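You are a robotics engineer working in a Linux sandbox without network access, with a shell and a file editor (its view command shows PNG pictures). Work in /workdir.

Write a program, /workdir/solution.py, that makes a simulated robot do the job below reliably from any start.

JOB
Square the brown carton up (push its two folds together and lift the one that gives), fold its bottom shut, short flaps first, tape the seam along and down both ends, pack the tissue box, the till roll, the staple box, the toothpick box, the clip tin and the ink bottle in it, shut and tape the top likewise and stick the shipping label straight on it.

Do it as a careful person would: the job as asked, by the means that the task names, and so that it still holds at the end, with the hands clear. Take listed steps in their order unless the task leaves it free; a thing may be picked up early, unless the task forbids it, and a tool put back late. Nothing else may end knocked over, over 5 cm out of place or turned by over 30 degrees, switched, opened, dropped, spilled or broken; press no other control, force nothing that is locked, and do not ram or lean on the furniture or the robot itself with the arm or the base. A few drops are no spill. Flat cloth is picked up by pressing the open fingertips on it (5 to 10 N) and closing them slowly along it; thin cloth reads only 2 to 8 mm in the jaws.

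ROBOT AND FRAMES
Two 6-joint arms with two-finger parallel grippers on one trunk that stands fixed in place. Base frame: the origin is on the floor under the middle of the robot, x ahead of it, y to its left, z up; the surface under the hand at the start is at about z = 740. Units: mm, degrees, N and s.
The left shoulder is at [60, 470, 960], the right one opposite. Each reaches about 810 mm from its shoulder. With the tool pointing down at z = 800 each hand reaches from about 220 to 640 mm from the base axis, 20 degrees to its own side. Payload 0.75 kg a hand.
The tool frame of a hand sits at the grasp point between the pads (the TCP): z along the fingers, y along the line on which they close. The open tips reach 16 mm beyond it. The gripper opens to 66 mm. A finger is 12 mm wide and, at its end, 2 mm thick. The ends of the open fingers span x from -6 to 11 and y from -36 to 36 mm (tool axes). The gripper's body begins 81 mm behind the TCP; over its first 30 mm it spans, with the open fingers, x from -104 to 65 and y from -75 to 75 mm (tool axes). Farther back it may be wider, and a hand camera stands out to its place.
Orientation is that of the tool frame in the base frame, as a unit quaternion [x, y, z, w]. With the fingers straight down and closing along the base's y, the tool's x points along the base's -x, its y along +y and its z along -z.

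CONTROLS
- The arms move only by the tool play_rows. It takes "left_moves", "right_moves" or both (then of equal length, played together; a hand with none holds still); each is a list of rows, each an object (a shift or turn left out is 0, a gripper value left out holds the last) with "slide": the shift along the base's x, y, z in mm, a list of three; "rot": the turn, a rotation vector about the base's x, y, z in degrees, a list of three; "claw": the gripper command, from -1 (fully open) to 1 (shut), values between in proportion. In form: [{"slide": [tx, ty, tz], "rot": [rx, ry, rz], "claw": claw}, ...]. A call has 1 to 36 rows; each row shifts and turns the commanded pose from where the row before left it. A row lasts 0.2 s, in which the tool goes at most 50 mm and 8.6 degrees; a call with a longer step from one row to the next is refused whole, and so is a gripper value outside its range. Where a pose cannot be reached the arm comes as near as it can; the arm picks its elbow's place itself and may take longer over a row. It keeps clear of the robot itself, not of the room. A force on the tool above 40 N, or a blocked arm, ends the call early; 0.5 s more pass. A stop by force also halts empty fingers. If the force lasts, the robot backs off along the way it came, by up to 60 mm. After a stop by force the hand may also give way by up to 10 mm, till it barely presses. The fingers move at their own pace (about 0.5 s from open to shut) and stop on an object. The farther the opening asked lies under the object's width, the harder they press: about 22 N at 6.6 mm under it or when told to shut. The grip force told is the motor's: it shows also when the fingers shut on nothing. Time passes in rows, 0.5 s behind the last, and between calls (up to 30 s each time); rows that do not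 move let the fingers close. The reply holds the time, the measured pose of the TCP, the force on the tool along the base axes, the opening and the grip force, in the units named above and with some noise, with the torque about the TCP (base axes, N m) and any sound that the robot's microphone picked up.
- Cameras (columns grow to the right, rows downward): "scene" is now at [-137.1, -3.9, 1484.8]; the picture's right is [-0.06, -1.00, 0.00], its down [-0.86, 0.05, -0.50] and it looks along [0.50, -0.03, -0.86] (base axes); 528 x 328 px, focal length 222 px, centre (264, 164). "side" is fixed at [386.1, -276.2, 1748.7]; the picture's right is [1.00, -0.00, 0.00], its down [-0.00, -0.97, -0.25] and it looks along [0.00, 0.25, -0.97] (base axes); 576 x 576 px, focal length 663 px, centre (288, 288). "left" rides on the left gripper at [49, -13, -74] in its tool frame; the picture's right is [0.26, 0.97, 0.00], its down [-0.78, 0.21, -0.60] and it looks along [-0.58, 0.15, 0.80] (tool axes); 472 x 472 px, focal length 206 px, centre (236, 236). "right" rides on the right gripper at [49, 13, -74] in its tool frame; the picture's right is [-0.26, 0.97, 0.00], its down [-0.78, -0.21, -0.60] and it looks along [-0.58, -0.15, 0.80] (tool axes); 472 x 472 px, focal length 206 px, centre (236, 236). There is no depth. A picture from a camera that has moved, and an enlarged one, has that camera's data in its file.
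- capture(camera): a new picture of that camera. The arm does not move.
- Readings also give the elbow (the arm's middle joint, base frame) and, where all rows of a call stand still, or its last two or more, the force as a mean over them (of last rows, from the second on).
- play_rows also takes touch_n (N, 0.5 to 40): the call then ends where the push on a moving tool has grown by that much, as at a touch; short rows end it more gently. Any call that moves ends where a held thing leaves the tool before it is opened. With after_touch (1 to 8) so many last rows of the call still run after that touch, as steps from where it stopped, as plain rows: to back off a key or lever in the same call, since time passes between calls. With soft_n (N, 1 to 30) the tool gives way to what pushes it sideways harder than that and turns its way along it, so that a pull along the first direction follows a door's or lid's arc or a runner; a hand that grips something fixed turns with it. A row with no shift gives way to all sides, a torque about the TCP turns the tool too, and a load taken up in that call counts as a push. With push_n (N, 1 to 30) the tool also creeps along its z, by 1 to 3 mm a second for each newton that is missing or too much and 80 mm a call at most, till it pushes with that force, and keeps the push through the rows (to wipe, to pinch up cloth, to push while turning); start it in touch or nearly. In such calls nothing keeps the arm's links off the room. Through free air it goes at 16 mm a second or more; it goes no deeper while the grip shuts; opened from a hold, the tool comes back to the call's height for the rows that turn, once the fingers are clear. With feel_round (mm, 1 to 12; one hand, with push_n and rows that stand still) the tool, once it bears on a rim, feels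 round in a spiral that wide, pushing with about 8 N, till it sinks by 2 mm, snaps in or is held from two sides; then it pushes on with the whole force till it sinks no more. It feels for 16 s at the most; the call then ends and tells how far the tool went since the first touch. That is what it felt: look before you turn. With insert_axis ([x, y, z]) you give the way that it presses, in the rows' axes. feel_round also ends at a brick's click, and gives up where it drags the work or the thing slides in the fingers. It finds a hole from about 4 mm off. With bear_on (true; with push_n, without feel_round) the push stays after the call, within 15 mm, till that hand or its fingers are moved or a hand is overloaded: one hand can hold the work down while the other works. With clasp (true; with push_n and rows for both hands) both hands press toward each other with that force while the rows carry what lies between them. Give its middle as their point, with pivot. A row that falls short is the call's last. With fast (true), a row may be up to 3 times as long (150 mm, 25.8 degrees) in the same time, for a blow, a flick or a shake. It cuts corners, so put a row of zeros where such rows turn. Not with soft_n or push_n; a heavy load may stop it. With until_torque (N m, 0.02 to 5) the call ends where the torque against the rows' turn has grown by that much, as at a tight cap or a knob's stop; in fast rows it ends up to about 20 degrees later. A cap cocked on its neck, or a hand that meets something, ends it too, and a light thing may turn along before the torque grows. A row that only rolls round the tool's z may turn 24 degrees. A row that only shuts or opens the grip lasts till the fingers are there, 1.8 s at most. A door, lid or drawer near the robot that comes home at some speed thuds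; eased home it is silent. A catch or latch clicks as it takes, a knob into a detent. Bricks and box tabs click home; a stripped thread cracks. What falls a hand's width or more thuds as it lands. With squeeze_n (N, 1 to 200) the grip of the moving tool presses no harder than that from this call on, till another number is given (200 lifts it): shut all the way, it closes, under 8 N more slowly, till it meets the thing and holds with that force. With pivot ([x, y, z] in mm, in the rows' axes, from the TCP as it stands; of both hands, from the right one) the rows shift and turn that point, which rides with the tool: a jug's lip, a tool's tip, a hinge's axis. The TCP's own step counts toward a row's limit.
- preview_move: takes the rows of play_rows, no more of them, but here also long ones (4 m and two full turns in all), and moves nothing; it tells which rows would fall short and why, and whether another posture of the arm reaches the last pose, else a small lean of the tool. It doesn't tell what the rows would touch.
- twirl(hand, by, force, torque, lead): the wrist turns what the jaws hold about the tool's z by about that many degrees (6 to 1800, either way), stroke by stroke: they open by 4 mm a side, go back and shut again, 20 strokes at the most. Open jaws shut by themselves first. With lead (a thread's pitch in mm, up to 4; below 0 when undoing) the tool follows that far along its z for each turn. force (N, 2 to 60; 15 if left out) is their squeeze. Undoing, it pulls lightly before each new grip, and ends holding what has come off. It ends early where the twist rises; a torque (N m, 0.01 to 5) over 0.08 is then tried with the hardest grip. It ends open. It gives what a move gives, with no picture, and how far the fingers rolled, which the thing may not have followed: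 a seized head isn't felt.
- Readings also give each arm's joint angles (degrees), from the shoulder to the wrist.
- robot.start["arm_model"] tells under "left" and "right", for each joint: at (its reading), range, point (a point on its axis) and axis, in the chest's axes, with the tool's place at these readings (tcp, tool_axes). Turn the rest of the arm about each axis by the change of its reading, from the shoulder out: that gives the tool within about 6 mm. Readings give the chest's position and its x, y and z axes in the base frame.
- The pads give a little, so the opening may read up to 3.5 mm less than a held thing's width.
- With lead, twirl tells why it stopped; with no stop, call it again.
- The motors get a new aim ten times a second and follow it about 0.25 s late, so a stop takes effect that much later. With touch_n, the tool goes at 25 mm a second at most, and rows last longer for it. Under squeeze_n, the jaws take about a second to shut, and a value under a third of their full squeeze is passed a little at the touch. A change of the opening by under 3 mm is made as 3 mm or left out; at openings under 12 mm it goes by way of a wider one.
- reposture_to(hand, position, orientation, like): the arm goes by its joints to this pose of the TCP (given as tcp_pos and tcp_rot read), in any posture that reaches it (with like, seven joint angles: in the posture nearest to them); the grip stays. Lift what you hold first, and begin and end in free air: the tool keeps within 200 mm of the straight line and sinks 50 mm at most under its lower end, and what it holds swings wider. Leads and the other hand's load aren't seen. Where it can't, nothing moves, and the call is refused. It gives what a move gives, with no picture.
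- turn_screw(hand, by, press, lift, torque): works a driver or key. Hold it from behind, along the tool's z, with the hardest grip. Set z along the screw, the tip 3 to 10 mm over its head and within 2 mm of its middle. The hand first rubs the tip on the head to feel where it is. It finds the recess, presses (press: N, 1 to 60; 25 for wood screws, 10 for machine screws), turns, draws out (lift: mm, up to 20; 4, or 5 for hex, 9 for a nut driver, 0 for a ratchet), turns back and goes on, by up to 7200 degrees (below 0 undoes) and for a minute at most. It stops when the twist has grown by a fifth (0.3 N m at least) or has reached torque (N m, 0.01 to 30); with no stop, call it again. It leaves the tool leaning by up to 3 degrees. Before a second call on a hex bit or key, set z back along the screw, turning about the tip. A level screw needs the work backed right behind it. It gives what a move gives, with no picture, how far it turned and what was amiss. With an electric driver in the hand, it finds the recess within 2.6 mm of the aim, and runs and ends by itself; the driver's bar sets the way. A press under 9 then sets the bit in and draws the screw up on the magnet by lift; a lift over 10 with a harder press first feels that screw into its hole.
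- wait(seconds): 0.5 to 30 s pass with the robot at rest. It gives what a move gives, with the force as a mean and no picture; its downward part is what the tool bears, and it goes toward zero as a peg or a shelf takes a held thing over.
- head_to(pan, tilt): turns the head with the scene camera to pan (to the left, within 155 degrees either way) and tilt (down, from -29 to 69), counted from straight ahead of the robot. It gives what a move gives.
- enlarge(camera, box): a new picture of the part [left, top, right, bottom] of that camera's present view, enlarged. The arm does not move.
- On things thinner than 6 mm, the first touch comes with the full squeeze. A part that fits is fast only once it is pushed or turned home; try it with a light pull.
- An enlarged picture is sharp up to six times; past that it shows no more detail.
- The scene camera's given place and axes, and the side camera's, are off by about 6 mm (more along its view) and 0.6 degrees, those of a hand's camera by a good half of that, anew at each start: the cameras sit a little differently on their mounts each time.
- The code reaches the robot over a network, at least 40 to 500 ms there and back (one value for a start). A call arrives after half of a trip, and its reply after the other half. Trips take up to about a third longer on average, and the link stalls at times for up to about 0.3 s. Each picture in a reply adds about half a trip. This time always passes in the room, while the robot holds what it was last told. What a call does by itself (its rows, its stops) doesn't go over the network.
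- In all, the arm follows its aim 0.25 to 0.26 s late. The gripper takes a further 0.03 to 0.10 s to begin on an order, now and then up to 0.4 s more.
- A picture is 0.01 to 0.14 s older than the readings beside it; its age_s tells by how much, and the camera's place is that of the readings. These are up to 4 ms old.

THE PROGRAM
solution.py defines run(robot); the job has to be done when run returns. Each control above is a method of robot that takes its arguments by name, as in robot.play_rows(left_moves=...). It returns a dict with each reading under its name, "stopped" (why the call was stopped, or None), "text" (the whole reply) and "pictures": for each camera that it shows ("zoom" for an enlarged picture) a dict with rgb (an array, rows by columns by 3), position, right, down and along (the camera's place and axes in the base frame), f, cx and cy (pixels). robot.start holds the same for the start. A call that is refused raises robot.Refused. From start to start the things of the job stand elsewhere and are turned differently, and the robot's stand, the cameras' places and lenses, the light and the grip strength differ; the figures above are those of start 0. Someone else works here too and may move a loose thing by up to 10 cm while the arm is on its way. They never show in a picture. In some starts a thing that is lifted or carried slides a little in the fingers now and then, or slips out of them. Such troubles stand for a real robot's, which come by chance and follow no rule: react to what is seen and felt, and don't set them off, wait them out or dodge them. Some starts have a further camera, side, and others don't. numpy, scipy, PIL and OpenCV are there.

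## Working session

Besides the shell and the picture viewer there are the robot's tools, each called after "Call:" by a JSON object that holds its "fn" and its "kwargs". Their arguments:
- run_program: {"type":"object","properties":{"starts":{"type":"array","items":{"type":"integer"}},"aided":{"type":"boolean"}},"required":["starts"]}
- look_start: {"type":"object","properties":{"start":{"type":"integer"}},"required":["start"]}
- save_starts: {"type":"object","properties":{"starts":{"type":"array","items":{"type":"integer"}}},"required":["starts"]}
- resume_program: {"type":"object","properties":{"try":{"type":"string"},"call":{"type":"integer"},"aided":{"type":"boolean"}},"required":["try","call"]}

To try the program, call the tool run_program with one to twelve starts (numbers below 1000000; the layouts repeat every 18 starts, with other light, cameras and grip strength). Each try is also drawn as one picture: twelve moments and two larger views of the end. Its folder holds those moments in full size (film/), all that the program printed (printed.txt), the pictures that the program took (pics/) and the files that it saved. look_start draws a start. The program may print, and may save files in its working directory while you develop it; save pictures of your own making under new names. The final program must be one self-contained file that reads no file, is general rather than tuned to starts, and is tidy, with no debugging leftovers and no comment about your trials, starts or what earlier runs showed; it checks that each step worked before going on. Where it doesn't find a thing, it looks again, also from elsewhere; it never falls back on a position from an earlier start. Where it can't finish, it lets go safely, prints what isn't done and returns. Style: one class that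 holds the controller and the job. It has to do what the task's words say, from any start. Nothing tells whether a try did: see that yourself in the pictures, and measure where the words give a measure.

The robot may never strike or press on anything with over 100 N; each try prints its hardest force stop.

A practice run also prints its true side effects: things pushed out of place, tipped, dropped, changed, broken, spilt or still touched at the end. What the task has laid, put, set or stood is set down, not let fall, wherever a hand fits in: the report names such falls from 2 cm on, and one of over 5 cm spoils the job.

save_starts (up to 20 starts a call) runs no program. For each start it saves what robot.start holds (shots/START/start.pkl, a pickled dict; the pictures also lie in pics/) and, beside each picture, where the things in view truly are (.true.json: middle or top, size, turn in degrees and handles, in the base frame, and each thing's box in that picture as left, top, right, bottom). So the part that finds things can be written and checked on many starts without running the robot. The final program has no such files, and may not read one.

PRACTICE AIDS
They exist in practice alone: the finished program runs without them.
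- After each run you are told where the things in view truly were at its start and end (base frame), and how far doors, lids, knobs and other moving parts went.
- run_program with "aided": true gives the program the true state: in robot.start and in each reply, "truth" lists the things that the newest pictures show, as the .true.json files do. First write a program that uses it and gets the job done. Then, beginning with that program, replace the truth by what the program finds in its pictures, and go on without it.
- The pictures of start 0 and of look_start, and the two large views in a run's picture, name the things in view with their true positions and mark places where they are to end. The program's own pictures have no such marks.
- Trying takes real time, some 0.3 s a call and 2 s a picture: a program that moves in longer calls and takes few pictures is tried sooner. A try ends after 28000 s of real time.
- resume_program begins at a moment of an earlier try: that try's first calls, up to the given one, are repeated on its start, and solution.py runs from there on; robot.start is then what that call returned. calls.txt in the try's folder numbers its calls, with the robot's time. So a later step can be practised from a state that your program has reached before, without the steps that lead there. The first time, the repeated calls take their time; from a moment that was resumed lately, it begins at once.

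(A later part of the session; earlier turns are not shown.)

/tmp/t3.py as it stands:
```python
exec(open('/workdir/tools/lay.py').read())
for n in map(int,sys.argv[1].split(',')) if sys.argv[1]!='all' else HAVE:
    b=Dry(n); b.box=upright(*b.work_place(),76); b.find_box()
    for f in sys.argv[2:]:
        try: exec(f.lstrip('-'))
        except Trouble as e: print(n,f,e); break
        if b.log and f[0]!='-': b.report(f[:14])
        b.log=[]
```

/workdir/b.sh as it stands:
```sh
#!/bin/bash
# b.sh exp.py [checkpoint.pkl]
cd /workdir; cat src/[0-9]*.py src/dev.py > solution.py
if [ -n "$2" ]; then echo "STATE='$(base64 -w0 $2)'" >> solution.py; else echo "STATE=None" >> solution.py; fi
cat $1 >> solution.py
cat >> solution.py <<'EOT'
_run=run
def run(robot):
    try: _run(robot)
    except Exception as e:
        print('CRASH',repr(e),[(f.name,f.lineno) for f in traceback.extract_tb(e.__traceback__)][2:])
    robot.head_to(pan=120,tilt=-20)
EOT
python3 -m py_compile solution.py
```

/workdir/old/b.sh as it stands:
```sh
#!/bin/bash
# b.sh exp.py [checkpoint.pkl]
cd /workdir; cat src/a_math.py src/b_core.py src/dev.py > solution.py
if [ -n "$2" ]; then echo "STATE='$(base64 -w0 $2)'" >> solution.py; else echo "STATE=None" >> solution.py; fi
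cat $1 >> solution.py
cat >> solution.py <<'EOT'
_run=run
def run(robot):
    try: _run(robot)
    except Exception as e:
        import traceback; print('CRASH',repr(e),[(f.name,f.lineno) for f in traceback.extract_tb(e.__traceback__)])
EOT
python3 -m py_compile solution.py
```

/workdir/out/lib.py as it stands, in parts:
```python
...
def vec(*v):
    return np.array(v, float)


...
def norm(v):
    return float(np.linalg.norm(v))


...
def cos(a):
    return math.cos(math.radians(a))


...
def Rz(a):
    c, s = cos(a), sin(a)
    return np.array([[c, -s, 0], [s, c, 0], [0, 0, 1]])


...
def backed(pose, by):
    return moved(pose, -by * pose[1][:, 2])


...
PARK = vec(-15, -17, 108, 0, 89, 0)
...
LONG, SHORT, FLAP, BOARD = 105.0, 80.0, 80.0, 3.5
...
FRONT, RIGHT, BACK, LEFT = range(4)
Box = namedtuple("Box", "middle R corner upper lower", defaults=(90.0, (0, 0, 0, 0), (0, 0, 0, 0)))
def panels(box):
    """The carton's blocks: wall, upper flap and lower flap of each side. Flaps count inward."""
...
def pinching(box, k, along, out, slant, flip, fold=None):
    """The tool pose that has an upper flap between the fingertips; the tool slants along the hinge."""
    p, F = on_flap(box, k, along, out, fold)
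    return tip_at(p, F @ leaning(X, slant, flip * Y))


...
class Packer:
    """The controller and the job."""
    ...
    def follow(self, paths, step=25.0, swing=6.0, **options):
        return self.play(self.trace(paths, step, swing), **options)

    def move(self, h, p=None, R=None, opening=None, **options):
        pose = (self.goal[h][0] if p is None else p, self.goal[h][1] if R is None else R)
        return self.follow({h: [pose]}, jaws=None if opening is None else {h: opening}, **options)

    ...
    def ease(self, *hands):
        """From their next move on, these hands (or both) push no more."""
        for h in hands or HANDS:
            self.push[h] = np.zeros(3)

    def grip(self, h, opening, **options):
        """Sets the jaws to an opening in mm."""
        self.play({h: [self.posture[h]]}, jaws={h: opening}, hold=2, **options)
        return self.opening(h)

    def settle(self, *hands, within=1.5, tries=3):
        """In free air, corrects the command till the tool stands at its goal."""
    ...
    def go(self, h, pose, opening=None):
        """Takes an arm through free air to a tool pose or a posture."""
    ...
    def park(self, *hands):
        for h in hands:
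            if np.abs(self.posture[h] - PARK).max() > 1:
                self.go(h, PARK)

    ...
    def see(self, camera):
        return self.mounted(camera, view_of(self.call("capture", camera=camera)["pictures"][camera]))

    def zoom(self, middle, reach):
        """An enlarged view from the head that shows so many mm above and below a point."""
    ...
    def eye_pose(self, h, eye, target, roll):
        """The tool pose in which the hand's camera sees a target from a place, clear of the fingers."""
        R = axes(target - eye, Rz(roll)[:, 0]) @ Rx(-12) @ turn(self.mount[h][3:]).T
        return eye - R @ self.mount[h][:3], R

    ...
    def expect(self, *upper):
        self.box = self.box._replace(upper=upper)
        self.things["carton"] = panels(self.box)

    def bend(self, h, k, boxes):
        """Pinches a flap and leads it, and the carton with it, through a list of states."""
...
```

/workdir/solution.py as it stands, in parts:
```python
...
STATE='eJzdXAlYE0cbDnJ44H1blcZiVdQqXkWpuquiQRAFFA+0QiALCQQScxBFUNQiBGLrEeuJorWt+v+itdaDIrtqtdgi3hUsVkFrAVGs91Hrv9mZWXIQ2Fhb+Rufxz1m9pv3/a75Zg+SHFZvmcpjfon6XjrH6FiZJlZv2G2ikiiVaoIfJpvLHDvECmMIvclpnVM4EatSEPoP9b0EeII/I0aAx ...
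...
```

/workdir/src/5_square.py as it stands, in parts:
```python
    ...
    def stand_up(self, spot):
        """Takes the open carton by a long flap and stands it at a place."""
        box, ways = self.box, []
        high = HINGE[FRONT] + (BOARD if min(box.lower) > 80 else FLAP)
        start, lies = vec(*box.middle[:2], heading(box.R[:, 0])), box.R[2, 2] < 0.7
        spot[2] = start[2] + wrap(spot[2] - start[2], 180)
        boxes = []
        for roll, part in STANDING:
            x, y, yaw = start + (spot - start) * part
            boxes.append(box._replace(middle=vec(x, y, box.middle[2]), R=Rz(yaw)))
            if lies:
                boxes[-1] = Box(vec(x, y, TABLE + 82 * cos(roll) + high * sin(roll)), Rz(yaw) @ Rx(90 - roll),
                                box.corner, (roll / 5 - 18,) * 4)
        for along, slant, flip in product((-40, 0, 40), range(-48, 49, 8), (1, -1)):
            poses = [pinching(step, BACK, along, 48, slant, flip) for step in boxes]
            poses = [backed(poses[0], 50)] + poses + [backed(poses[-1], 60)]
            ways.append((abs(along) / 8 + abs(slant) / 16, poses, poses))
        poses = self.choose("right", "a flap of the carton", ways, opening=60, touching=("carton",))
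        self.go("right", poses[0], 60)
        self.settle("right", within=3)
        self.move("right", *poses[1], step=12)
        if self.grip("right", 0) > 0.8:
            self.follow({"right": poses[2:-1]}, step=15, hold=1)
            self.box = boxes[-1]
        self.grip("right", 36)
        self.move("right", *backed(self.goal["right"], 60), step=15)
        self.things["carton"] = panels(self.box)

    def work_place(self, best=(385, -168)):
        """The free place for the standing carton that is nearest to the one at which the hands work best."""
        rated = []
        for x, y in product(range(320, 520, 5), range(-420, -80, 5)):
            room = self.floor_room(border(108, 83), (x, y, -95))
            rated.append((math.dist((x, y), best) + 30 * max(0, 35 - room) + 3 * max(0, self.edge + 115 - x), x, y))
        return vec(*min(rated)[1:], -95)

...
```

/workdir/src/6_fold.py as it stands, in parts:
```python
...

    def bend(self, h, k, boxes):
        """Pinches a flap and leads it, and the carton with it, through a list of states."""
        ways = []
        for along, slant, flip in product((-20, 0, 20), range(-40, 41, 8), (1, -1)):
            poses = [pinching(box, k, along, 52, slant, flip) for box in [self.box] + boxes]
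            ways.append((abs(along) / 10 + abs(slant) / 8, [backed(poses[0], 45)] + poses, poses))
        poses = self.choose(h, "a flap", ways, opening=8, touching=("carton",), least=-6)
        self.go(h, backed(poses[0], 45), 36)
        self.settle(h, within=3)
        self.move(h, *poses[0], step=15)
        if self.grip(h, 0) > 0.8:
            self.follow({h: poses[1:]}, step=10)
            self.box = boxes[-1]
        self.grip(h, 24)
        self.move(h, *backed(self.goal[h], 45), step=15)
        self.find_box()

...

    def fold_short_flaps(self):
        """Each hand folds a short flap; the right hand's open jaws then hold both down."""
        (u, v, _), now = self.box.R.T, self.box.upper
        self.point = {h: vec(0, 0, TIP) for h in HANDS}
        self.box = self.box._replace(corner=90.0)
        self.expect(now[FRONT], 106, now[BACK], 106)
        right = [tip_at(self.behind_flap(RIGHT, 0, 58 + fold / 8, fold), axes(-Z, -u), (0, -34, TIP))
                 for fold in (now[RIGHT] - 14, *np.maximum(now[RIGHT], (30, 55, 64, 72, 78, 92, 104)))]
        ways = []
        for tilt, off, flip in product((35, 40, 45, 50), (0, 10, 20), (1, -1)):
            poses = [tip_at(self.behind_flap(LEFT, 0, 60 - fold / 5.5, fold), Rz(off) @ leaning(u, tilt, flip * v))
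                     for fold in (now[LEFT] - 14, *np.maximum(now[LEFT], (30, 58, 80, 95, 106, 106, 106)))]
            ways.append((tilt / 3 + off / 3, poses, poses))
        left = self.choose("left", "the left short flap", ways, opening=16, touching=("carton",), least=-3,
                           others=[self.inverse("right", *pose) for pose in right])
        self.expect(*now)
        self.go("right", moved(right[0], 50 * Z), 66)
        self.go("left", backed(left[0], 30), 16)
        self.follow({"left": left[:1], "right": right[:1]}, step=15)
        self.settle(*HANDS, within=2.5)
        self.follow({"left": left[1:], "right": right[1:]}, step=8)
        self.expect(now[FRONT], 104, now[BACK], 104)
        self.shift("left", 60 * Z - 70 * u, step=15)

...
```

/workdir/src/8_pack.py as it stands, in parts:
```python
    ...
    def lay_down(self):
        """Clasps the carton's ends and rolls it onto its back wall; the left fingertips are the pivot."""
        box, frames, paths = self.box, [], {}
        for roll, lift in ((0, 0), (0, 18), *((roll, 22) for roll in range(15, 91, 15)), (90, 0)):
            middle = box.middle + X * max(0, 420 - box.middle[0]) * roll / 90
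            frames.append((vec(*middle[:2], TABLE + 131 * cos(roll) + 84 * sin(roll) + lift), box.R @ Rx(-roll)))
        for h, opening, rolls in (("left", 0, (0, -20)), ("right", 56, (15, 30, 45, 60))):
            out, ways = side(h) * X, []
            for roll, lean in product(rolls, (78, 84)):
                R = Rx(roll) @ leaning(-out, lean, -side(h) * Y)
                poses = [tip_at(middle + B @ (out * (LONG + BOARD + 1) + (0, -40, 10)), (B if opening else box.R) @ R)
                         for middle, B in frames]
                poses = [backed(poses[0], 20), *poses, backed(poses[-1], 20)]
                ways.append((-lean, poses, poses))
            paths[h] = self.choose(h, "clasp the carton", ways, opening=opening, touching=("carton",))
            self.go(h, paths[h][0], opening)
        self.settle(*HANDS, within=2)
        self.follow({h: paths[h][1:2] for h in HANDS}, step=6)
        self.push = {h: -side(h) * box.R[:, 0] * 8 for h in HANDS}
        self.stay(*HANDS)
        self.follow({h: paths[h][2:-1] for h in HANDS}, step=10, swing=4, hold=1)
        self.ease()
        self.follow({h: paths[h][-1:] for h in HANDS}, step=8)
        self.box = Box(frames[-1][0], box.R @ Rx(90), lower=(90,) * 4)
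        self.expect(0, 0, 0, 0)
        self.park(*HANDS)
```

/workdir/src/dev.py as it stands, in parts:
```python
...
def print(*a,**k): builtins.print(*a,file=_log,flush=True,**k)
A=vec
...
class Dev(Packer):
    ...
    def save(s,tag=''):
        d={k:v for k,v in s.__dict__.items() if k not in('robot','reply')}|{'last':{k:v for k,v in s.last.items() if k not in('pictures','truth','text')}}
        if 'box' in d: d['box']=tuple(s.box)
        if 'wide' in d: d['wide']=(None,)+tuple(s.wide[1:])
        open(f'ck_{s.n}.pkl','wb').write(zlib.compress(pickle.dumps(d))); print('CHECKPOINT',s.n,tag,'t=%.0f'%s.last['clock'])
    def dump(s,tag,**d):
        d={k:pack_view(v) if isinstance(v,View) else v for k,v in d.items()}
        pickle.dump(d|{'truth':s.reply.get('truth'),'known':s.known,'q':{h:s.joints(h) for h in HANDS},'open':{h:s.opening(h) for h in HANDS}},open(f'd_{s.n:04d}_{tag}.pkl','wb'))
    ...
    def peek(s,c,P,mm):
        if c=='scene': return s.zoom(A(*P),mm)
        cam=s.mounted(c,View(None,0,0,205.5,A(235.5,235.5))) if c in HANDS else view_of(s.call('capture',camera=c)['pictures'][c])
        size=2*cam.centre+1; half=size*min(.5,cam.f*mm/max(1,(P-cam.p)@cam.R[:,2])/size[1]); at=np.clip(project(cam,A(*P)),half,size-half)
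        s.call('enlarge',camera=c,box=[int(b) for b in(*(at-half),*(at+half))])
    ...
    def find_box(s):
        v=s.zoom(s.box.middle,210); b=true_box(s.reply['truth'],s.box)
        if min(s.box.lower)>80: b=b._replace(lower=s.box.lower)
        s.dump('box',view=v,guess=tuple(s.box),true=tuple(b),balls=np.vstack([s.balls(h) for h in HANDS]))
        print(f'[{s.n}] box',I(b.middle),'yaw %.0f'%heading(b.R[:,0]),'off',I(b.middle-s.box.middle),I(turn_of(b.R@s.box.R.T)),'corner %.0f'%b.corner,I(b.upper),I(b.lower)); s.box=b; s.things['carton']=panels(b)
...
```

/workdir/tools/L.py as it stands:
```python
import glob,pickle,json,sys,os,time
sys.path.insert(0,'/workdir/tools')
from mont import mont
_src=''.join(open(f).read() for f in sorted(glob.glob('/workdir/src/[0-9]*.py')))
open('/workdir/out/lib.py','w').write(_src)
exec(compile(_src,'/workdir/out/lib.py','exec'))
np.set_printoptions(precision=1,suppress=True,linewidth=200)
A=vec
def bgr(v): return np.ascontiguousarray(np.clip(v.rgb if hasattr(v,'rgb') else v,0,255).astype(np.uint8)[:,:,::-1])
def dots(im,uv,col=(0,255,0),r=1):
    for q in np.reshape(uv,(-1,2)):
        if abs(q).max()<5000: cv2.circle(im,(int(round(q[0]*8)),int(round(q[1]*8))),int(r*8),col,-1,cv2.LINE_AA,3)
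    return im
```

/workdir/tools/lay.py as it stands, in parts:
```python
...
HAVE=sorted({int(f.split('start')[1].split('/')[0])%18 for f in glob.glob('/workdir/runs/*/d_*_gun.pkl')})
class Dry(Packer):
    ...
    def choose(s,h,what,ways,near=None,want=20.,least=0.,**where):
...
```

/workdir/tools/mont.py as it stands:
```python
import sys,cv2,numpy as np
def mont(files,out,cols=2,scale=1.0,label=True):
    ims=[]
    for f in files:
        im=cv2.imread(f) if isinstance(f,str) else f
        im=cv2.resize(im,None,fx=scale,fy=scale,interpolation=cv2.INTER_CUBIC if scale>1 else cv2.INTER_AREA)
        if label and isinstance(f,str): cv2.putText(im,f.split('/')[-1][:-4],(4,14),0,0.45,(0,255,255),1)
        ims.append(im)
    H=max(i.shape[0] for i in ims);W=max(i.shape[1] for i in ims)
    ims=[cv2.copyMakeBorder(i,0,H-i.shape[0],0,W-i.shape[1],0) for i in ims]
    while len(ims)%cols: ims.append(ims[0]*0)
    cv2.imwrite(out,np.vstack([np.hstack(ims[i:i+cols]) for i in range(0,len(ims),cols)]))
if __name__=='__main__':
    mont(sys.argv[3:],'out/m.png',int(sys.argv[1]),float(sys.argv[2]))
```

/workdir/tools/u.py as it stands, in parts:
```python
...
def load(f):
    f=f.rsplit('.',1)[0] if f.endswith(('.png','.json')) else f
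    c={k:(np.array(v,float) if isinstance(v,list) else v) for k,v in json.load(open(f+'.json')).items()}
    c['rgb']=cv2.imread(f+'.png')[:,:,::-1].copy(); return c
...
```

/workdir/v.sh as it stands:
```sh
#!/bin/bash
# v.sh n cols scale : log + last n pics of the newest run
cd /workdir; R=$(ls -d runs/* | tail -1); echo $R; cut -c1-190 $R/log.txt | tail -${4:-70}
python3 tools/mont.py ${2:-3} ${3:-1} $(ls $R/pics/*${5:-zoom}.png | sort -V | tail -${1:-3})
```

```bash
cd /workdir && sed -i 's/("right", 56, (15, 30, 45, 60))/("right", 48, (-6, 4))/; s/(0, -40, 10)/(0, -45, 10)/' src/8_pack.py
python3 /tmp/t3.py all "-b.box=b.box._replace(corner=90); b.expect(90,90,90,90)" 'b.lay_down();b.stand_up(b.work_place((440,-400)));b.note=b.box.middle' | sed 's/q2max [0-9]*//g; s/b.lay_down[^ ]*//; s/\[[-0-9 ]*\]//g' | cut -c1-170
```

```text
   way 2 room  [(-11, 'gun'), (17, 'carton'), (46, 'tape gun board')]
0  the right hand finds no way to clasp the carton
1  | l sl 15@90/194   cl 20 till ro | r sl 13@60/194   cl 23 gun arms 221@76 [ 415. -260.  794.]
2  | l sl 14@87/191   cl 17 till ro | r sl 13@57/191   cl 27 gun arms 221@78 [ 440. -320.  794.]
   way 2 room  [(-2, 'gun'), (17, 'carton'), (46, 'tape gun board')]
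3  the right hand finds no way to clasp the carton
4  | l sl 13@87/190   cl 49 staple | r sl 20@57/190   cl 37 gun arms 221@73 [ 440. -230.  794.]
5  | l sl 15@86/191   cl 19 shippin | r sl 13@56/191   cl 30 gun arms 221@78 [ 440. -365.  794.]
6  | l sl 14@87/189   cl 18 till ro | r sl 13@57/189   cl 23 gun arms 221@78 [ 440. -265.  794.]
7  | l sl 15@89/196   cl 41 clip ti | r sl 16@59/196   cl 30 gun arms 221@75 [ 465. -290.  794.]
8  | l sl 15@90/196   cl 21 till ro | r sl 13@60/196   cl 26 gun arms 221@76 [ 440. -275.  794.]
9  | l sl 15@90/197   cl 37 label f | r sl 13@60/197   cl 9 gun arms 221@76 [ 465. -255.  794.]
10  | l sl 15@90/197   cl 19 till ro | r sl 13@60/197   cl 23 gun arms 221@76 [ 480. -255.  794.]
11  | l sl 15@86/189   cl 12 label f | r sl 13@56/189   cl 31 gun arms 221@78 [ 440. -325.  794.]
13  | l sl 15@90/198   cl 25 label f | r sl 12@60/198   cl 44 gun arms 221@76 [ 425. -360.  794.]
16  | l sl 15@85/189   cl 9 shippin | r sl 18@55/189   cl 47 trunk arms 221@77 [ 435. -345.  794.]
```

```bash
cd /workdir && python3 - <<'E'
s=open('src/8_pack.py').read()
s=s.replace("box.middle + X * max(0, 420 - box.middle[0]) * roll / 90","box.middle + np.maximum(0, (420, self.gun[1] + 312, 0) - box.middle) * roll / 90")
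open('src/8_pack.py','w').write(s)
s=open('src/5_square.py').read()
s=s.replace("math.dist((x, y), best)","abs(x - best[0]) + abs(y - best[1])")
open('src/5_square.py','w').write(s)
E
python3 /tmp/t3.py 0,3,9,4 "-b.box=b.box._replace(corner=90); b.expect(90,90,90,90)" 'b.lay_down();b.stand_up(b.work_place((440,-400)));b.note=b.box.middle' | sed 's/q2max [0-9]*//g; s/b.lay_down[^ ]*//; s/\[[-0-9 ]*\]//g' | cut -c1-170
cat > e.py <<'E'
def run(robot):
    b=Dev(robot,STATE); Dev.verbose=True; b.expect(90,90,90,90)
    b.lay_down(); b.find_box(); b.save(); b.stand_up(b.work_place((440,-400))); b.park('right'); b.find_box(); b.save()
    for k,f in ((BACK,-85),(FRONT,-65)):
        b.bend('right',k,[b.box._replace(upper=tuple(np.where(np.arange(4)==k,f*a,b.box.upper))) for a in (.2,.4,.6,.8,1,.55)]); b.save()
E
./b.sh e.py runs/082_start10/ck_328.pkl
```

```text
0  | l sl 17@90/195   cl 42 clip ti | r sl 13@60/195   cl 2 gun arms 221@76 [ 440. -230.  794.]
   way 1 room  [(-12, 'carton'), (22, 'gun'), (43, 'tape gun board')]
3  the right hand finds no way to clasp the carton
9  | l sl 16@90/196   cl 36 label f | r sl 13@60/196   cl 16 gun arms 221@76 [ 440. -250.  794.]
4  | l sl 16@87/192   cl 42 clip ti | r sl 20@57/192   cl 36 gun arms 221@73 [ 440. -230.  794.]
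```

Call:
{"fn": "resume_program", "kwargs": {"try": "082_start10", "call": 328, "aided": true}}

```text
start 10: the program ran to its end; ended at 650 s after 22 calls; force stops 0; side effects: none; picture: runs/086_start10/film.png
truly, at the start (base frame, mm): tissue box middle [453.0, 236.0, 768.0], turned 7.0 degrees; brown carton inside top [436.0, -119.0, 823.0], turned -101.0 degrees; till roll middle [473.0, 81.0, 776.0], turned -83.0 degrees; staple box middle [357.0, 224.0, 761.0], turned 7.0 degrees; toothpick box middle [377.0, 69.0, 763.0], turned 7.0 degrees; clip tin middle [367.0, 146.0, 762.0], turned -83.0 degrees; ink bottle middle [463.0, 159.0, 779.0], turned -83.0 degrees; shipping label middle [577.0, 173.0, 823.0], turned -83.0 degrees; brown carton left bottom flap middle [399.0, -86.0, 748.0], turned to 0.0 degrees (shut 90.0, open 0.0); brown carton front bottom flap middle [390.0, -110.0, 742.0], turned to 0.0 degrees (shut 90.0, open 0.0); goods board middle [498.0, 163.0, 744.0], turned -83.0 degrees; brown carton left wall middle [485.0, -103.0, 748.0], turned to 2.0 degrees (shut 90.0, open 0.0); brown carton back bottom flap middle [359.0, -267.0, 751.0], turned to 0.0 degrees (shut 90.0, open 0.0); brown carton back wall middle [449.0, -285.0, 751.0], turned to 178.0 degrees (shut 90.0, open 0.0); label feeder middle [603.0, 176.0, 785.0], turned -83.0 degrees; brown carton left top flap middle [570.0, -120.0, 748.0], turned to 0.0 degrees (shut 90.0, open 0.0)
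truly, at the end (base frame, mm): brown carton middle [521.0, -255.0, 792.0], turned -95.0 degrees; tissue box middle [453.0, 238.0, 768.0], turned 7.0 degrees; till roll middle [472.0, 83.0, 776.0], turned -83.0 degrees; staple box middle [357.0, 227.0, 761.0], turned 7.0 degrees; toothpick box middle [375.0, 72.0, 763.0], turned 7.0 degrees; clip tin middle [366.0, 150.0, 762.0], turned -83.0 degrees; ink bottle middle [462.0, 161.0, 779.0], turned -83.0 degrees; shipping label middle [577.0, 174.0, 823.0], turned -83.0 degrees; brown carton right top flap middle [429.0, -352.0, 880.0], turned to 0.4 degrees (shut 90.0, open 0.0); red tape gun middle [434.0, -470.0, 777.0], turned -10.0 degrees; tape gun board middle [441.0, -483.0, 744.0], turned -99.0 degrees; brown carton right wall middle [429.0, -352.0, 792.0], turned to 91.1 degrees (shut 90.0, open 0.0); brown carton back top flap middle [359.0, -236.0, 884.0], turned to 1.1 degrees (shut 90.0, open 0.0); brown carton front top flap middle [521.0, -255.0, 884.0], turned to 0.0 degrees (shut 90.0, open 0.0); brown carton right bottom flap middle [434.0, -312.0, 746.0], turned to 89.9 degrees (shut 90.0, open 0.0); brown carton back wall middle [358.0, -236.0, 792.0], turned to 88.9 degrees (shut 90.0, open 0.0)
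truly, parts that move: brown carton left bottom flap turns from 90 (shut) to 0 (open) degrees: 0 at the start, 0 to 90 on the way, 90 at the end; brown carton front bottom flap turns from 90 (shut) to 0 (open) degrees: 0 at the start, 0 to 90.3 on the way, 90.2 at the end; brown carton left wall turns from 90 (shut) to 0 (open) degrees: 2 at the start, 2 to 91.2 on the way, 91.1 at the end; brown carton back bottom flap turns from 90 (shut) to 0 (open) degrees: 0 at the start, 0 to 90.3 on the way, 90.3 at the end; brown carton back wall turns from 90 (shut) to 0 (open) degrees: 178 at the start, 88.9 to 178 on the way, 88.9 at the end; brown carton left top flap turns from 90 (shut) to 0 (open) degrees: 0 at the start, 0 to 0 on the way, 0 at the end; brown carton right wall turns from 90 (shut) to 0 (open) degrees: 91.2 at the start, 91.1 to 91.2 on the way, 91.1 at the end; brown carton right top flap turns from 90 (shut) to 0 (open) degrees: 0.4 at the start, 0.4 to 0.4 on the way, 0.4 at the end
```

```bash
cd /workdir && ./v.sh 3 3 0.8
```

```text
runs/086_start10
[334]  | l e=[-1 -1  4] r=1 f=[3 1 0] op=0 | r e=[ 0  1 -1] r=0 f=[-1  0  2] op=48
       [ 289 -161  871] yaw=-97 tilt=90 
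[336]  | l e=[ 6 -8  6] r=1 f=[ 5 -1  3] op=0 | r e=[2 3 1] r=1 f=[-9 -1  2] op=48
       [ 413 -160  908] yaw=-91 tilt=178 
[337]  | l e=[ 1 -4 -2] r=0 f=[-2 -1  2] op=0 | r e=[ 1 -1 -1] r=1 f=[ 1 -1  4] op=48
       [ 416 -160  905] yaw=-91 tilt=180 
[340] box [ 415 -158  824] yaw -91 off [-5  0  0] [0 0 6] corner 89 [0 0 1 0] [90 90 90 90]
CHECKPOINT 340  t=623
[343]  | r e=[ 0 -1 -1] r=1 f=[-2 -1 -2] op=60
       [ 416 -160  905] yaw=-91 tilt=180 
[345]  | r e=[1 1 3] r=0 f=[1 3 3] op=2
       [ 521 -255  794] yaw=-95 tilt=91 
[347]  | r e=[ 1 -2 -4] r=1 f=[ 1 -2  8] op=36
       [ 521 -255  792] yaw=-95 tilt=90 
[349] box [ 440 -246  793] yaw -96 off [ 0 -1 -1] [ 0  0 -1] corner 89 [1 0 0 0] [ 0 90  0  0]
CHECKPOINT 349  t=646
CRASH RuntimeError('the right hand finds no way to a flap') [('bend', 1022), ('choose', 695)]
```

```bash
cd /workdir && python3 - <<'E'
s=open('src/5_square.py').read()
s=s.replace("(BOARD if min","(BOARD / 2 if min").replace("box.corner, (roll / 5 - 18,) * 4)","box.corner, (roll / 5 - 18,) * 4, box.lower)")
open('src/5_square.py','w').write(s)
s=open('src/8_pack.py').read()
s=s.replace('''            paths[h] = self.choose(h, "clasp the carton", ways, opening=opening, touching=("carton",))
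''','''            del self.things["carton"]
            paths[h] = self.choose(h, "clasp the carton", ways, opening=opening)
            self.expect(*box.upper)
''').replace("self.gun[1] + 312","self.gun[1] + 322")
open('src/8_pack.py','w').write(s)
s=open('src/6_fold.py').read()
s=s.replace("product((-20, 0, 20), range(-40, 41, 8), (1, -1)):\n            poses = [pinching(box, k","product((-20, 0, 20) if k % 2 else (-50, 0, 50), range(-64, 65, 8), (1, -1)):\n            poses = [pinching(box, k")
open('src/6_fold.py','w').write(s)
E
cat > /tmp/a.py <<'E'
exec(open('/workdir/tools/lay.py').read())
Dry.choose=Packer.choose
for n in HAVE:
    b=Dry(n); o=f'{n}'
    for X0 in (400,440):
      w=b.work_place((X0,-400)); o+=f'   {w[:2]}'
      for k in (BACK,FRONT):
        for f in (-105,-95,-85,-75,-65,-55,-45,0):
            b.box=Box(A(*w[:2],792),Rz(-95),lower=(90,)*4); b.find_box(); b.posture['right']=PARK.copy()
            try: b.bend('right',k,[b.box._replace(upper=tuple(np.where(np.arange(4)==k,f*a,b.box.upper))) for a in (.25,.5,.75,1,.55)]); break
            except Trouble: pass
        o+=f' {f}'
    print(o, 'sheet',int(b.things['sheet'][0][1][0]-100))
E
python3 /tmp/a.py
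```

```text
0   [ 400. -230.] -85 -65   [ 440. -230.] 0 -85 sheet 633
1   [ 400. -260.] -65 -65   [ 440. -255.] -65 -85 sheet 686
2   [ 400. -320.] -75 -75   [ 440. -320.] -55 -105 sheet 654
3   [ 400. -150.] -75 -65   [ 440. -150.] -65 -85 sheet 692
4   [ 435. -230.] -65 -85   [ 440. -230.] -65 -85 sheet 764
5   [ 400. -365.] -75 -75   [ 440. -365.] -55 -105 sheet 718
6   [ 400. -265.] -85 -65   [ 440. -265.] -65 -85 sheet 692
7   [ 405. -280.] -75 -65   [ 440. -285.] -65 -105 sheet 721
8   [ 400. -270.] -85 -65   [ 440. -275.] -65 -105 sheet 716
9   [ 400. -250.] -85 -65   [ 440. -250.] -65 -85 sheet 703
10   [ 400. -240.] -85 -65   [ 440. -245.] -65 -85 sheet 694
11   [ 400. -325.] -75 -75   [ 440. -325.] -55 -105 sheet 734
13   [ 400. -365.] -75 -75   [ 440. -355.] -55 -105 sheet 727
16   [ 415. -345.] -65 -85   [ 435. -345.] -55 -105 sheet 741
```

```bash
cd /workdir && cat > e.py <<'E'
def run(robot):
    b=Dev(robot,STATE); Dev.verbose=True; b.box=b.box._replace(lower=(90,)*4)
    for k,f in ((BACK,-65),(FRONT,-80)):
        b.bend('right',k,[b.box._replace(upper=tuple(np.where(np.arange(4)==k,f*a,b.box.upper))) for a in (.2,.4,.6,.8,1,.55)])
    Dev.verbose=False; b.park('right'); b.find_box(); b.save(); b.zoom(A(440,160,770),110)
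    for n in('tissue box','till roll','staple box','toothpick box','clip tin','ink bottle','shipping label','label feeder'): print(b.known[n])
    h='left'
    for eye,at in((A(340,330,900),A(440,160,770)),(A(400,150,900),A(570,172,810))):
        b.go(h,b.choose(h,'look',[(0,[p],p) for r in range(0,360,20) for p in [b.eye_pose(h,eye,at,r)]])); b.dump('near',view=b.see(h)); b.peek(h,at,90)
E
./b.sh e.py runs/086_start10/ck_349.pkl
```

```text
(no output)
```

Call:
{"fn": "resume_program", "kwargs": {"try": "086_start10", "call": 349, "aided": true}}

```text
start 10: the program ran to its end; ended at 700 s after 30 calls; force stops 0; side effects: none; picture: runs/087_start10/film.png
truly, at the start (base frame, mm): tissue box middle [453.0, 236.0, 768.0], turned 7.0 degrees; brown carton inside top [436.0, -119.0, 823.0], turned -101.0 degrees; till roll middle [473.0, 81.0, 776.0], turned -83.0 degrees; staple box middle [357.0, 224.0, 761.0], turned 7.0 degrees; toothpick box middle [377.0, 69.0, 763.0], turned 7.0 degrees; clip tin middle [367.0, 146.0, 762.0], turned -83.0 degrees; ink bottle middle [463.0, 159.0, 779.0], turned -83.0 degrees; shipping label middle [577.0, 173.0, 823.0], turned -83.0 degrees; brown carton left bottom flap middle [399.0, -86.0, 748.0], turned to 0.0 degrees (shut 90.0, open 0.0); brown carton front bottom flap middle [390.0, -110.0, 742.0], turned to 0.0 degrees (shut 90.0, open 0.0); goods board middle [498.0, 163.0, 744.0], turned -83.0 degrees; brown carton left wall middle [485.0, -103.0, 748.0], turned to 2.0 degrees (shut 90.0, open 0.0); brown carton back bottom flap middle [359.0, -267.0, 751.0], turned to 0.0 degrees (shut 90.0, open 0.0); brown carton back wall middle [449.0, -285.0, 751.0], turned to 178.0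 degrees (shut 90.0, open 0.0); label feeder middle [603.0, 176.0, 785.0], turned -83.0 degrees; brown carton left top flap middle [570.0, -120.0, 748.0], turned to 0.0 degrees (shut 90.0, open 0.0)
truly, at the end (base frame, mm): brown carton middle [532.0, -290.0, 792.0], turned -92.0 degrees; tissue box middle [453.0, 238.0, 768.0], turned 7.0 degrees; brown carton inside top [450.0, -288.0, 748.0], turned -92.0 degrees; till roll middle [472.0, 83.0, 776.0], turned -83.0 degrees; staple box middle [357.0, 227.0, 761.0], turned 7.0 degrees; toothpick box middle [375.0, 72.0, 763.0], turned 7.0 degrees; clip tin middle [366.0, 150.0, 762.0], turned -83.0 degrees; ink bottle middle [462.0, 161.0, 779.0], turned -83.0 degrees; shipping label middle [577.0, 174.0, 823.0], turned -83.0 degrees; goods board middle [497.0, 165.0, 744.0], turned -83.0 degrees; label feeder middle [602.0, 177.0, 785.0], turned -83.0 degrees; brown carton right top flap middle [448.0, -375.0, 876.0], turned to 26.3 degrees (shut 90.0, open 0.0); brown carton back top flap middle [369.0, -282.0, 884.0], turned to 0.8 degrees (shut 90.0, open 0.0); red tape gun middle [434.0, -470.0, 777.0], turned -10.0 degrees; brown carton right wall middle [447.0, -393.0, 792.0], turned to 91.2 degrees (shut 90.0, open 0.0); tape gun board middle [441.0, -483.0, 744.0], turned -99.0 degrees
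truly, parts that move: brown carton left bottom flap turns from 90 (shut) to 0 (open) degrees: 0 at the start, 0 to 90 on the way, 89.9 at the end; brown carton front bottom flap turns from 90 (shut) to 0 (open) degrees: 0 at the start, 0 to 90.3 on the way, 90.2 at the end; brown carton left wall turns from 90 (shut) to 0 (open) degrees: 2 at the start, 2 to 91.2 on the way, 91.1 at the end; brown carton back bottom flap turns from 90 (shut) to 0 (open) degrees: 0 at the start, 0 to 90.3 on the way, 90.3 at the end; brown carton back wall turns from 90 (shut) to 0 (open) degrees: 178 at the start, 88.9 to 178 on the way, 88.9 at the end; brown carton left top flap turns from 90 (shut) to 0 (open) degrees: 0 at the start, 0 to 0 on the way, -0 at the end; brown carton right wall turns from 90 (shut) to 0 (open) degrees: 91.2 at the start, 91.1 to 91.2 on the way, 91.2 at the end; brown carton right top flap turns from 90 (shut) to 0 (open) degrees: 0.4 at the start, 0.4 to 49.9 on the way, 26.3 at the end
```

```bash
cd /workdir && sed -i 's/cut -c1-190/cut -c1-230/' v.sh && ./v.sh 4 4 0.9
```

```text
runs/087_start10
[354]  | r e=[-5 -3 -3] r=1 f=[ 0  3 -4] op=36
       [ 524 -263  792] yaw=-95 tilt=90 Rt=49 
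[356]  | r e=[  6  -2 -17] r=2 f=[-1  2 -1] op=2
       [ 493 -272  785] yaw=-96 tilt=57 Rt=49 
[358]  | r e=[  3  -3 -11] r=2 f=[0 1 0] op=24
       [ 512 -286  788] yaw=-104 tilt=67 Rt=26 
[359] box [ 439 -266  820] yaw -104 off [ -1 -21  27] [ 4 23 -8] corner 89 [ 1 26 -2  0] [90 90 90 90]
[364]  | r e=[ 1  1 -2] r=0 f=[-1  0  0] op=36
       [ 532 -290  792] yaw=-92 tilt=90 Rt=26 
[367]  | r e=[ 1  1 -2] r=0 f=[ 3 -5  6] op=24
       [ 532 -290  792] yaw=-92 tilt=90 Rt=26 
[368] box [ 450 -286  793] yaw -92 off [ 12 -20 -27] [ -3 -23  12] corner 89 [ 1 26 -1  0] [90 90 90 90]
[370] box [ 450 -286  793] yaw -92 off [0 0 0] [0 0 0] corner 89 [ 1 26 -1  0] [90 90 90 90]
CHECKPOINT 370  t=685
{'name': 'tissue box', 'centre': [453.0, 238.0, 768.0], 'size': [70.0, 46.0, 40.0], 'yaw': 7.0, 'tilt': 0, 'foot_top_z': [748.0, 788.0]}
{'name': 'till roll', 'centre': [472.0, 83.0, 776.0], 'size': [45.0, 45.0, 57.0], 'yaw': -83.0, 'tilt': 0, 'foot_top_z': [748.0, 805.0]}
{'name': 'staple box', 'centre': [357.0, 227.0, 761.0], 'size': [64.0, 38.0, 26.0], 'yaw': 7.0, 'tilt': 0, 'foot_top_z': [748.0, 774.0]}
{'name': 'toothpick box', 'centre': [375.0, 72.0, 763.0], 'size': [60.0, 34.0, 30.0], 'yaw': 7.0, 'tilt': 0, 'foot_top_z': [748.0, 778.0]}
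{'name': 'clip tin', 'centre': [366.0, 150.0, 762.0], 'size': [48.0, 47.0, 28.0], 'yaw': -83.0, 'tilt': 0, 'foot_top_z': [748.0, 776.0]}
{'name': 'ink bottle', 'centre': [462.0, 161.0, 779.0], 'size': [32.0, 31.0, 63.0], 'yaw': -83.0, 'tilt': 0, 'foot_top_z': [748.0, 811.0]}
{'name': 'shipping label', 'centre': [577.0, 174.0, 823.0], 'size': [76.0, 114.0, 0.0], 'yaw': -83.0, 'tilt': 0, 'foot_top_z': [822.0, 824.0]}
{'name': 'label feeder', 'centre': [603.0, 176.0, 785.0], 'size': [120.0, 118.0, 75.0], 'yaw': -83.0, 'tilt': 0, 'foot_top_z': [748.0, 823.0]}
```

View /workdir/out/m.png

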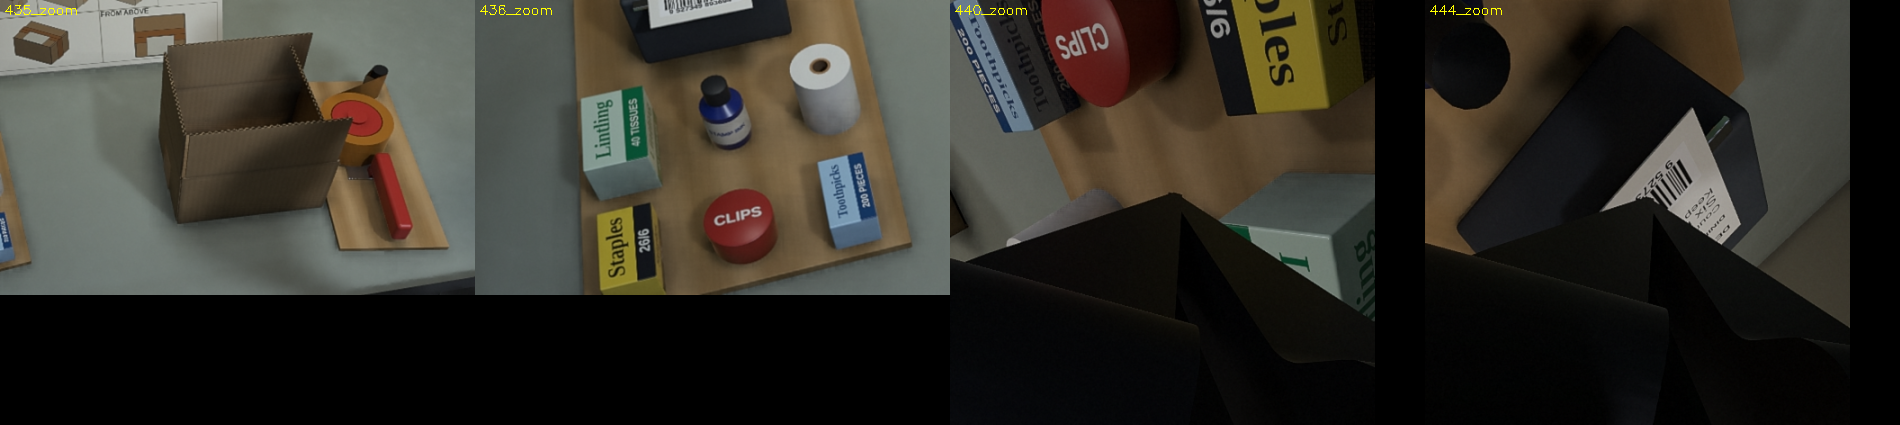

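```bash
cd /workdir && grep -ohE '[LRFB][bt]=-[0-9]+' runs/*/log.txt | sort | uniq -c | sort -k2 | awk '{printf "%s:%s ",$2,$1}'; echo; python3 - <<'E'
import pickle,glob
d=pickle.load(open(sorted(glob.glob('runs/087*/d_*box.pkl'))[0],'rb'))
for t in d['truth']:
    if 'top flap' in t['name'] or 'inside' in t['name']: print({k:v for k,v in t.items() if k!='box'})
E
```

```text
Bb=-0:4 Bb=-1:30 Bb=-15:2 Bb=-17:1 Bb=-2:21 Bb=-3:1 Bb=-4:2 Bb=-6:7 Bb=-7:1 Bt=-0:2 Bt=-1:5 Fb=-0:13 Fb=-1:16 Fb=-14:1 Fb=-15:2 Fb=-19:1 Fb=-2:22 Fb=-20:1 Fb=-3:1 Fb=-33:2 Fb=-4:2 Fb=-6:1 Fb=-7:1 Ft=-0:4 Ft=-1:1 Lb=-0:3 Lb=-1:1 Lb=-18:1 Lb=-2:1 Lb=-21:2 Lb=-24:1 Lb=-36:1 Lb=-37:2 Lb=-55:1 Lt=-0:2 Rb=-0:86 Rb=-17:1 Rb=-2:3 Rb=-5:6 Rt=-0:96 Rt=-1:4 Rt=-8:2 
{'name': 'brown carton front top flap', 'centre': [547.0, -295.0, 871.0], 'handles': [[560.0, -298.0, 900.0]], 'moves': 'turns', 'axis': [-0.24, -0.97, 0.0], 'pivot': [531.0, -291.0, 834.0], 'now': -2.0, 'shut_open': [90.0, 0.0]}
{'name': 'brown carton right top flap', 'centre': [449.0, -360.0, 896.0], 'handles': [[464.0, -349.0, 922.0]], 'moves': 'turns', 'axis': [-0.89, 0.24, 0.39], 'pivot': [431.0, -375.0, 862.0], 'now': 26.4, 'shut_open': [90.0, 0.0]}
{'name': 'brown carton back top flap', 'centre': [401.0, -255.0, 935.0], 'handles': [[414.0, -259.0, 965.0]], 'moves': 'turns', 'axis': [0.24, 0.97, 0.0], 'pivot': [385.0, -251.0, 898.0], 'now': 1.0, 'shut_open': [90.0, 0.0]}
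{'name': 'brown carton left top flap', 'centre': [497.0, -171.0, 900.0], 'handles': [[509.0, -174.0, 930.0]], 'moves': 'turns', 'axis': [0.89, -0.24, -0.39], 'pivot': [482.0, -167.0, 863.0], 'now': -0.0, 'shut_open': [90.0, 0.0]}
```

```bash
cd /workdir && python3 - <<'E'
s=open('src/6_fold.py').read()
a=s.index('    def bend('); b=s.index('    def fold_short_flaps')
s=s[:a]+'''    def bend(self, k, folds, place=None, down=0.0):
        """Pinches a flap, slides the carton by it to a place and leads the flap through some folds."""
        box, ways = self.box, []
        if place is not None:
            box = box._replace(middle=vec(*place[:2], box.middle[2]), R=Rz(place[2]), corner=90.0)
        for slant, flip in product(range(-40, 41, 8) if k in (LEFT, RIGHT) else range(-64, 65, 8), (1, -1)):
            grasp = k, slant * (0.4 if k in (LEFT, RIGHT) else 0.7), 52, slant, flip
            poses = [pinching(self.box, *grasp)] + [pinching(box, *grasp, fold) for fold in folds]
            ways.append((abs(slant) / 6, [backed(poses[0], 45)] + poses, poses))
        poses = self.choose("right", "a flap", ways, opening=8, touching=("carton",), least=-6)
        self.go("right", backed(poses[0], 45), 36)
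        self.settle("right", within=3)
        self.move("right", *poses[0], step=15)
        if self.grip("right", 0) > 0.8:
            self.push["right"] = down * (0.25 * panels(box)[3 * k][0][:, 1] - Z)
            self.follow({"right": poses[1:]}, step=10)
            self.box = box._replace(upper=tuple(np.where(np.arange(4) == k, folds[-1], box.upper)))
        self.ease()
        self.grip("right", 24)
        self.move("right", *backed(self.goal["right"], 45), step=15)
        self.find_box()

    def crease(self, k):
        """Bends a short flap in between the long ones, which holds the carton square."""
        self.bend(k, (15, 35, 56, 28), self.work_place())

'''+s[b:]
s=s.replace('''ways.append((abs(slant) / 6, [backed(poses[0], 45)] + poses, poses))
        poses = self.choose("right", "a flap", ways, opening=8, touching=("carton",), least=-6)
        self.go("right", backed(poses[0], 45), 36)
        self.settle("right", within=3)
        self.move("right", *poses[0], step=15)''','''poses = [backed(poses[0], 45 / cos(slant)), *poses, backed(poses[-1], 45 / cos(slant))]
            ways.append((abs(slant) / 6, poses, poses))
        poses = self.choose("right", "a flap", ways, opening=8, touching=("carton",), least=-6)
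        self.go("right", poses[0], 36)
        self.settle("right", within=3)
        self.move("right", *poses[1], step=15)''').replace('''self.follow({"right": poses[1:]}, step=10)''','''self.follow({"right": poses[2:-1]}, step=10)''').replace('''*backed(self.goal["right"], 45), step=15)
        self.find_box()''','''*backed(self.goal["right"], norm(poses[0][0] - poses[1][0])), step=15)
        self.find_box()''')
open('src/6_fold.py','w').write(s)
E
cat > e.py <<'E'
def run(robot):
    b=Dev(robot,STATE); Dev.verbose=True; b.box=b.box._replace(lower=(90,)*4)
    b.bend(BACK,(-10,-25,-45,-65,-35),down=8)
    b.bend(FRONT,(-10,-25,-45,-65,-80,-42),down=8)
    Dev.verbose=False; b.park('right'); b.find_box(); b.save()
E
./b.sh e.py runs/086_start10/ck_349.pkl
```

```text
(no output)
```

Call:
{"fn": "resume_program", "kwargs": {"try": "086_start10", "call": 349, "aided": true}}

```text
start 10: the program ran to its end; ended at 649 s after 1 calls; force stops 0; side effects: none; picture: runs/088_start10/film.png
truly, at the start (base frame, mm): tissue box middle [453.0, 236.0, 768.0], turned 7.0 degrees; brown carton inside top [436.0, -119.0, 823.0], turned -101.0 degrees; till roll middle [473.0, 81.0, 776.0], turned -83.0 degrees; staple box middle [357.0, 224.0, 761.0], turned 7.0 degrees; toothpick box middle [377.0, 69.0, 763.0], turned 7.0 degrees; clip tin middle [367.0, 146.0, 762.0], turned -83.0 degrees; ink bottle middle [463.0, 159.0, 779.0], turned -83.0 degrees; shipping label middle [577.0, 173.0, 823.0], turned -83.0 degrees; brown carton left bottom flap middle [399.0, -86.0, 748.0], turned to 0.0 degrees (shut 90.0, open 0.0); brown carton front bottom flap middle [390.0, -110.0, 742.0], turned to 0.0 degrees (shut 90.0, open 0.0); goods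 board middle [498.0, 163.0, 744.0], turned -83.0 degrees; brown carton left wall middle [485.0, -103.0, 748.0], turned to 2.0 degrees (shut 90.0, open 0.0); brown carton back bottom flap middle [359.0, -267.0, 751.0], turned to 0.0 degrees (shut 90.0, open 0.0); brown carton back wall middle [449.0, -285.0, 751.0], turned to 178.0 degrees (shut 90.0, open 0.0); label feeder middle [603.0, 176.0, 785.0], turned -83.0 degrees; brown carton left top flap middle [570.0, -120.0, 748.0], turned to 0.0 degrees (shut 90.0, open 0.0)
truly, at the end (base frame, mm): brown carton middle [521.0, -255.0, 792.0], turned -95.0 degrees; tissue box middle [453.0, 238.0, 768.0], turned 7.0 degrees; brown carton inside top [439.0, -247.0, 748.0], turned -95.0 degrees; till roll middle [472.0, 83.0, 776.0], turned -83.0 degrees; staple box middle [357.0, 227.0, 761.0], turned 7.0 degrees; toothpick box middle [375.0, 72.0, 763.0], turned 7.0 degrees; clip tin middle [366.0, 150.0, 762.0], turned -83.0 degrees; ink bottle middle [462.0, 161.0, 779.0], turned -83.0 degrees; shipping label middle [577.0, 174.0, 823.0], turned -83.0 degrees; brown carton right top flap middle [429.0, -352.0, 880.0], turned to 0.4 degrees (shut 90.0, open 0.0); red tape gun middle [434.0, -470.0, 777.0], turned -10.0 degrees; tape gun board middle [441.0, -483.0, 744.0], turned -99.0 degrees; brown carton right wall middle [429.0, -352.0, 792.0], turned to 91.1 degrees (shut 90.0, open 0.0); brown carton back top flap middle [359.0, -236.0, 884.0], turned to 1.1 degrees (shut 90.0, open 0.0); brown carton front top flap middle [521.0, -255.0, 884.0], turned to 0.0 degrees (shut 90.0, open 0.0); brown carton right bottom flap middle [434.0, -312.0, 746.0], turned to 89.9 degrees (shut 90.0, open 0.0)
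truly, parts that move: brown carton left bottom flap turns from 90 (shut) to 0 (open) degrees: 0 at the start, 0 to 0 on the way, 0 at the end; brown carton front bottom flap turns from 90 (shut) to 0 (open) degrees: 0 at the start, 0 to 0 on the way, 0 at the end; brown carton left wall turns from 90 (shut) to 0 (open) degrees: 2 at the start, 2 to 2 on the way, 2 at the end; brown carton back bottom flap turns from 90 (shut) to 0 (open) degrees: 0 at the start, 0 to 0 on the way, 0 at the end; brown carton back wall turns from 90 (shut) to 0 (open) degrees: 178 at the start, 178 to 178 on the way, 178 at the end; brown carton left top flap turns from 90 (shut) to 0 (open) degrees: 0 at the start, 0 to 0 on the way, 0 at the end; brown carton right top flap turns from 90 (shut) to 0 (open) degrees: 0.4 at the start, 0.4 to 0.4 on the way, 0.4 at the end; brown carton right wall turns from 90 (shut) to 0 (open) degrees: 91.1 at the start, 91.1 to 91.1 on the way, 91.1 at the end
```

```bash
cd /workdir && ./v.sh 3 3 0.9
```

```text
runs/088_start10
CRASH RuntimeError('the right hand finds no way to a flap') [('bend', 1026), ('choose', 695)]
```

```bash
cd /workdir && python3 - <<'E'
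s=open('src/6_fold.py').read()
a=s.index('        for slant, flip in product(range(-40, 41, 8) if'); b=s.index('        poses = self.choose("right", "a flap", ways')
s=s[:a]+'''        for along, slant, flip in product((-20, 0, 20), range(-40, 41, 8), (1, -1)):
            poses = [pinching(self.box, k, along, out, slant, flip) for out in (95, 55)]
            poses += [pinching(box, k, along, 55, slant, flip, fold) for fold in folds]
            poses.append(pinching(box, k, along, 95, slant, flip, folds[-1]))
            ways.append((abs(along) / 10 + abs(slant) / 8, poses, poses))
'''+s[b:]
s=s.replace('''*backed(self.goal["right"], norm(poses[0][0] - poses[1][0])), step=15)''','''*way_out, step=15)''')
s=s.replace('''        if self.grip("right", 0) > 0.8:
            self.push["right"] = down''','''        way_out = poses[0]
        if self.grip("right", 0) > 0.8:
            way_out = poses[-1]
            self.push["right"] = down''')
open('src/6_fold.py','w').write(s)
s=open('/tmp/a.py').read()
s=s.replace("b.bend('right',k,[b.box._replace(upper=tuple(np.where(np.arange(4)==k,f*a,b.box.upper))) for a in (.25,.5,.75,1,.55)])","b.bend(k,[f*a for a in (.25,.5,.75,1,.55)])").replace("(400,440)","(370,400,440)").replace("-45,0","-45,-35,0")
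open('/tmp/a.py','w').write(s)
E
python3 /tmp/a.py
```

```text
0   [ 370. -235.] -45 -65   [ 400. -230.] -35 -65   [ 440. -230.] 0 -85 sheet 633
1   [ 375. -260.] -65 -65   [ 400. -260.] -55 -65   [ 440. -255.] -35 -85 sheet 686
2   [ 370. -325.] -55 -65   [ 400. -320.] -45 -65   [ 440. -320.] 0 -85 sheet 654
3   [ 370. -150.] -55 -65   [ 400. -150.] -45 -65   [ 440. -150.] -35 -85 sheet 692
4   [ 435. -230.] -35 -85   [ 435. -230.] -35 -85   [ 440. -230.] -35 -85 sheet 764
5   [ 370. -370.] -65 -65   [ 400. -365.] -55 -65   [ 440. -365.] -35 -85 sheet 718
6   [ 370. -265.] -65 -65   [ 400. -265.] -55 -65   [ 440. -265.] -35 -85 sheet 692
7   [ 405. -280.] -55 -65   [ 405. -280.] -55 -65   [ 440. -285.] -35 -85 sheet 721
8   [ 375. -265.] -65 -65   [ 400. -270.] -55 -65   [ 440. -275.] -35 -85 sheet 716
9   [ 370. -250.] -65 -65   [ 400. -250.] -55 -65   [ 440. -250.] -35 -85 sheet 703
10   [ 370. -235.] -65 -65   [ 400. -240.] -55 -65   [ 440. -245.] -35 -85 sheet 694
11   [ 385. -325.] -55 -65   [ 400. -325.] -55 -65   [ 440. -325.] -35 -85 sheet 734
13   [ 375. -370.] -55 -65   [ 400. -365.] -55 -65   [ 440. -355.] -35 -85 sheet 727
16   [ 415. -345.] -45 -85   [ 415. -345.] -45 -85   [ 435. -345.] -35 -85 sheet 741
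```

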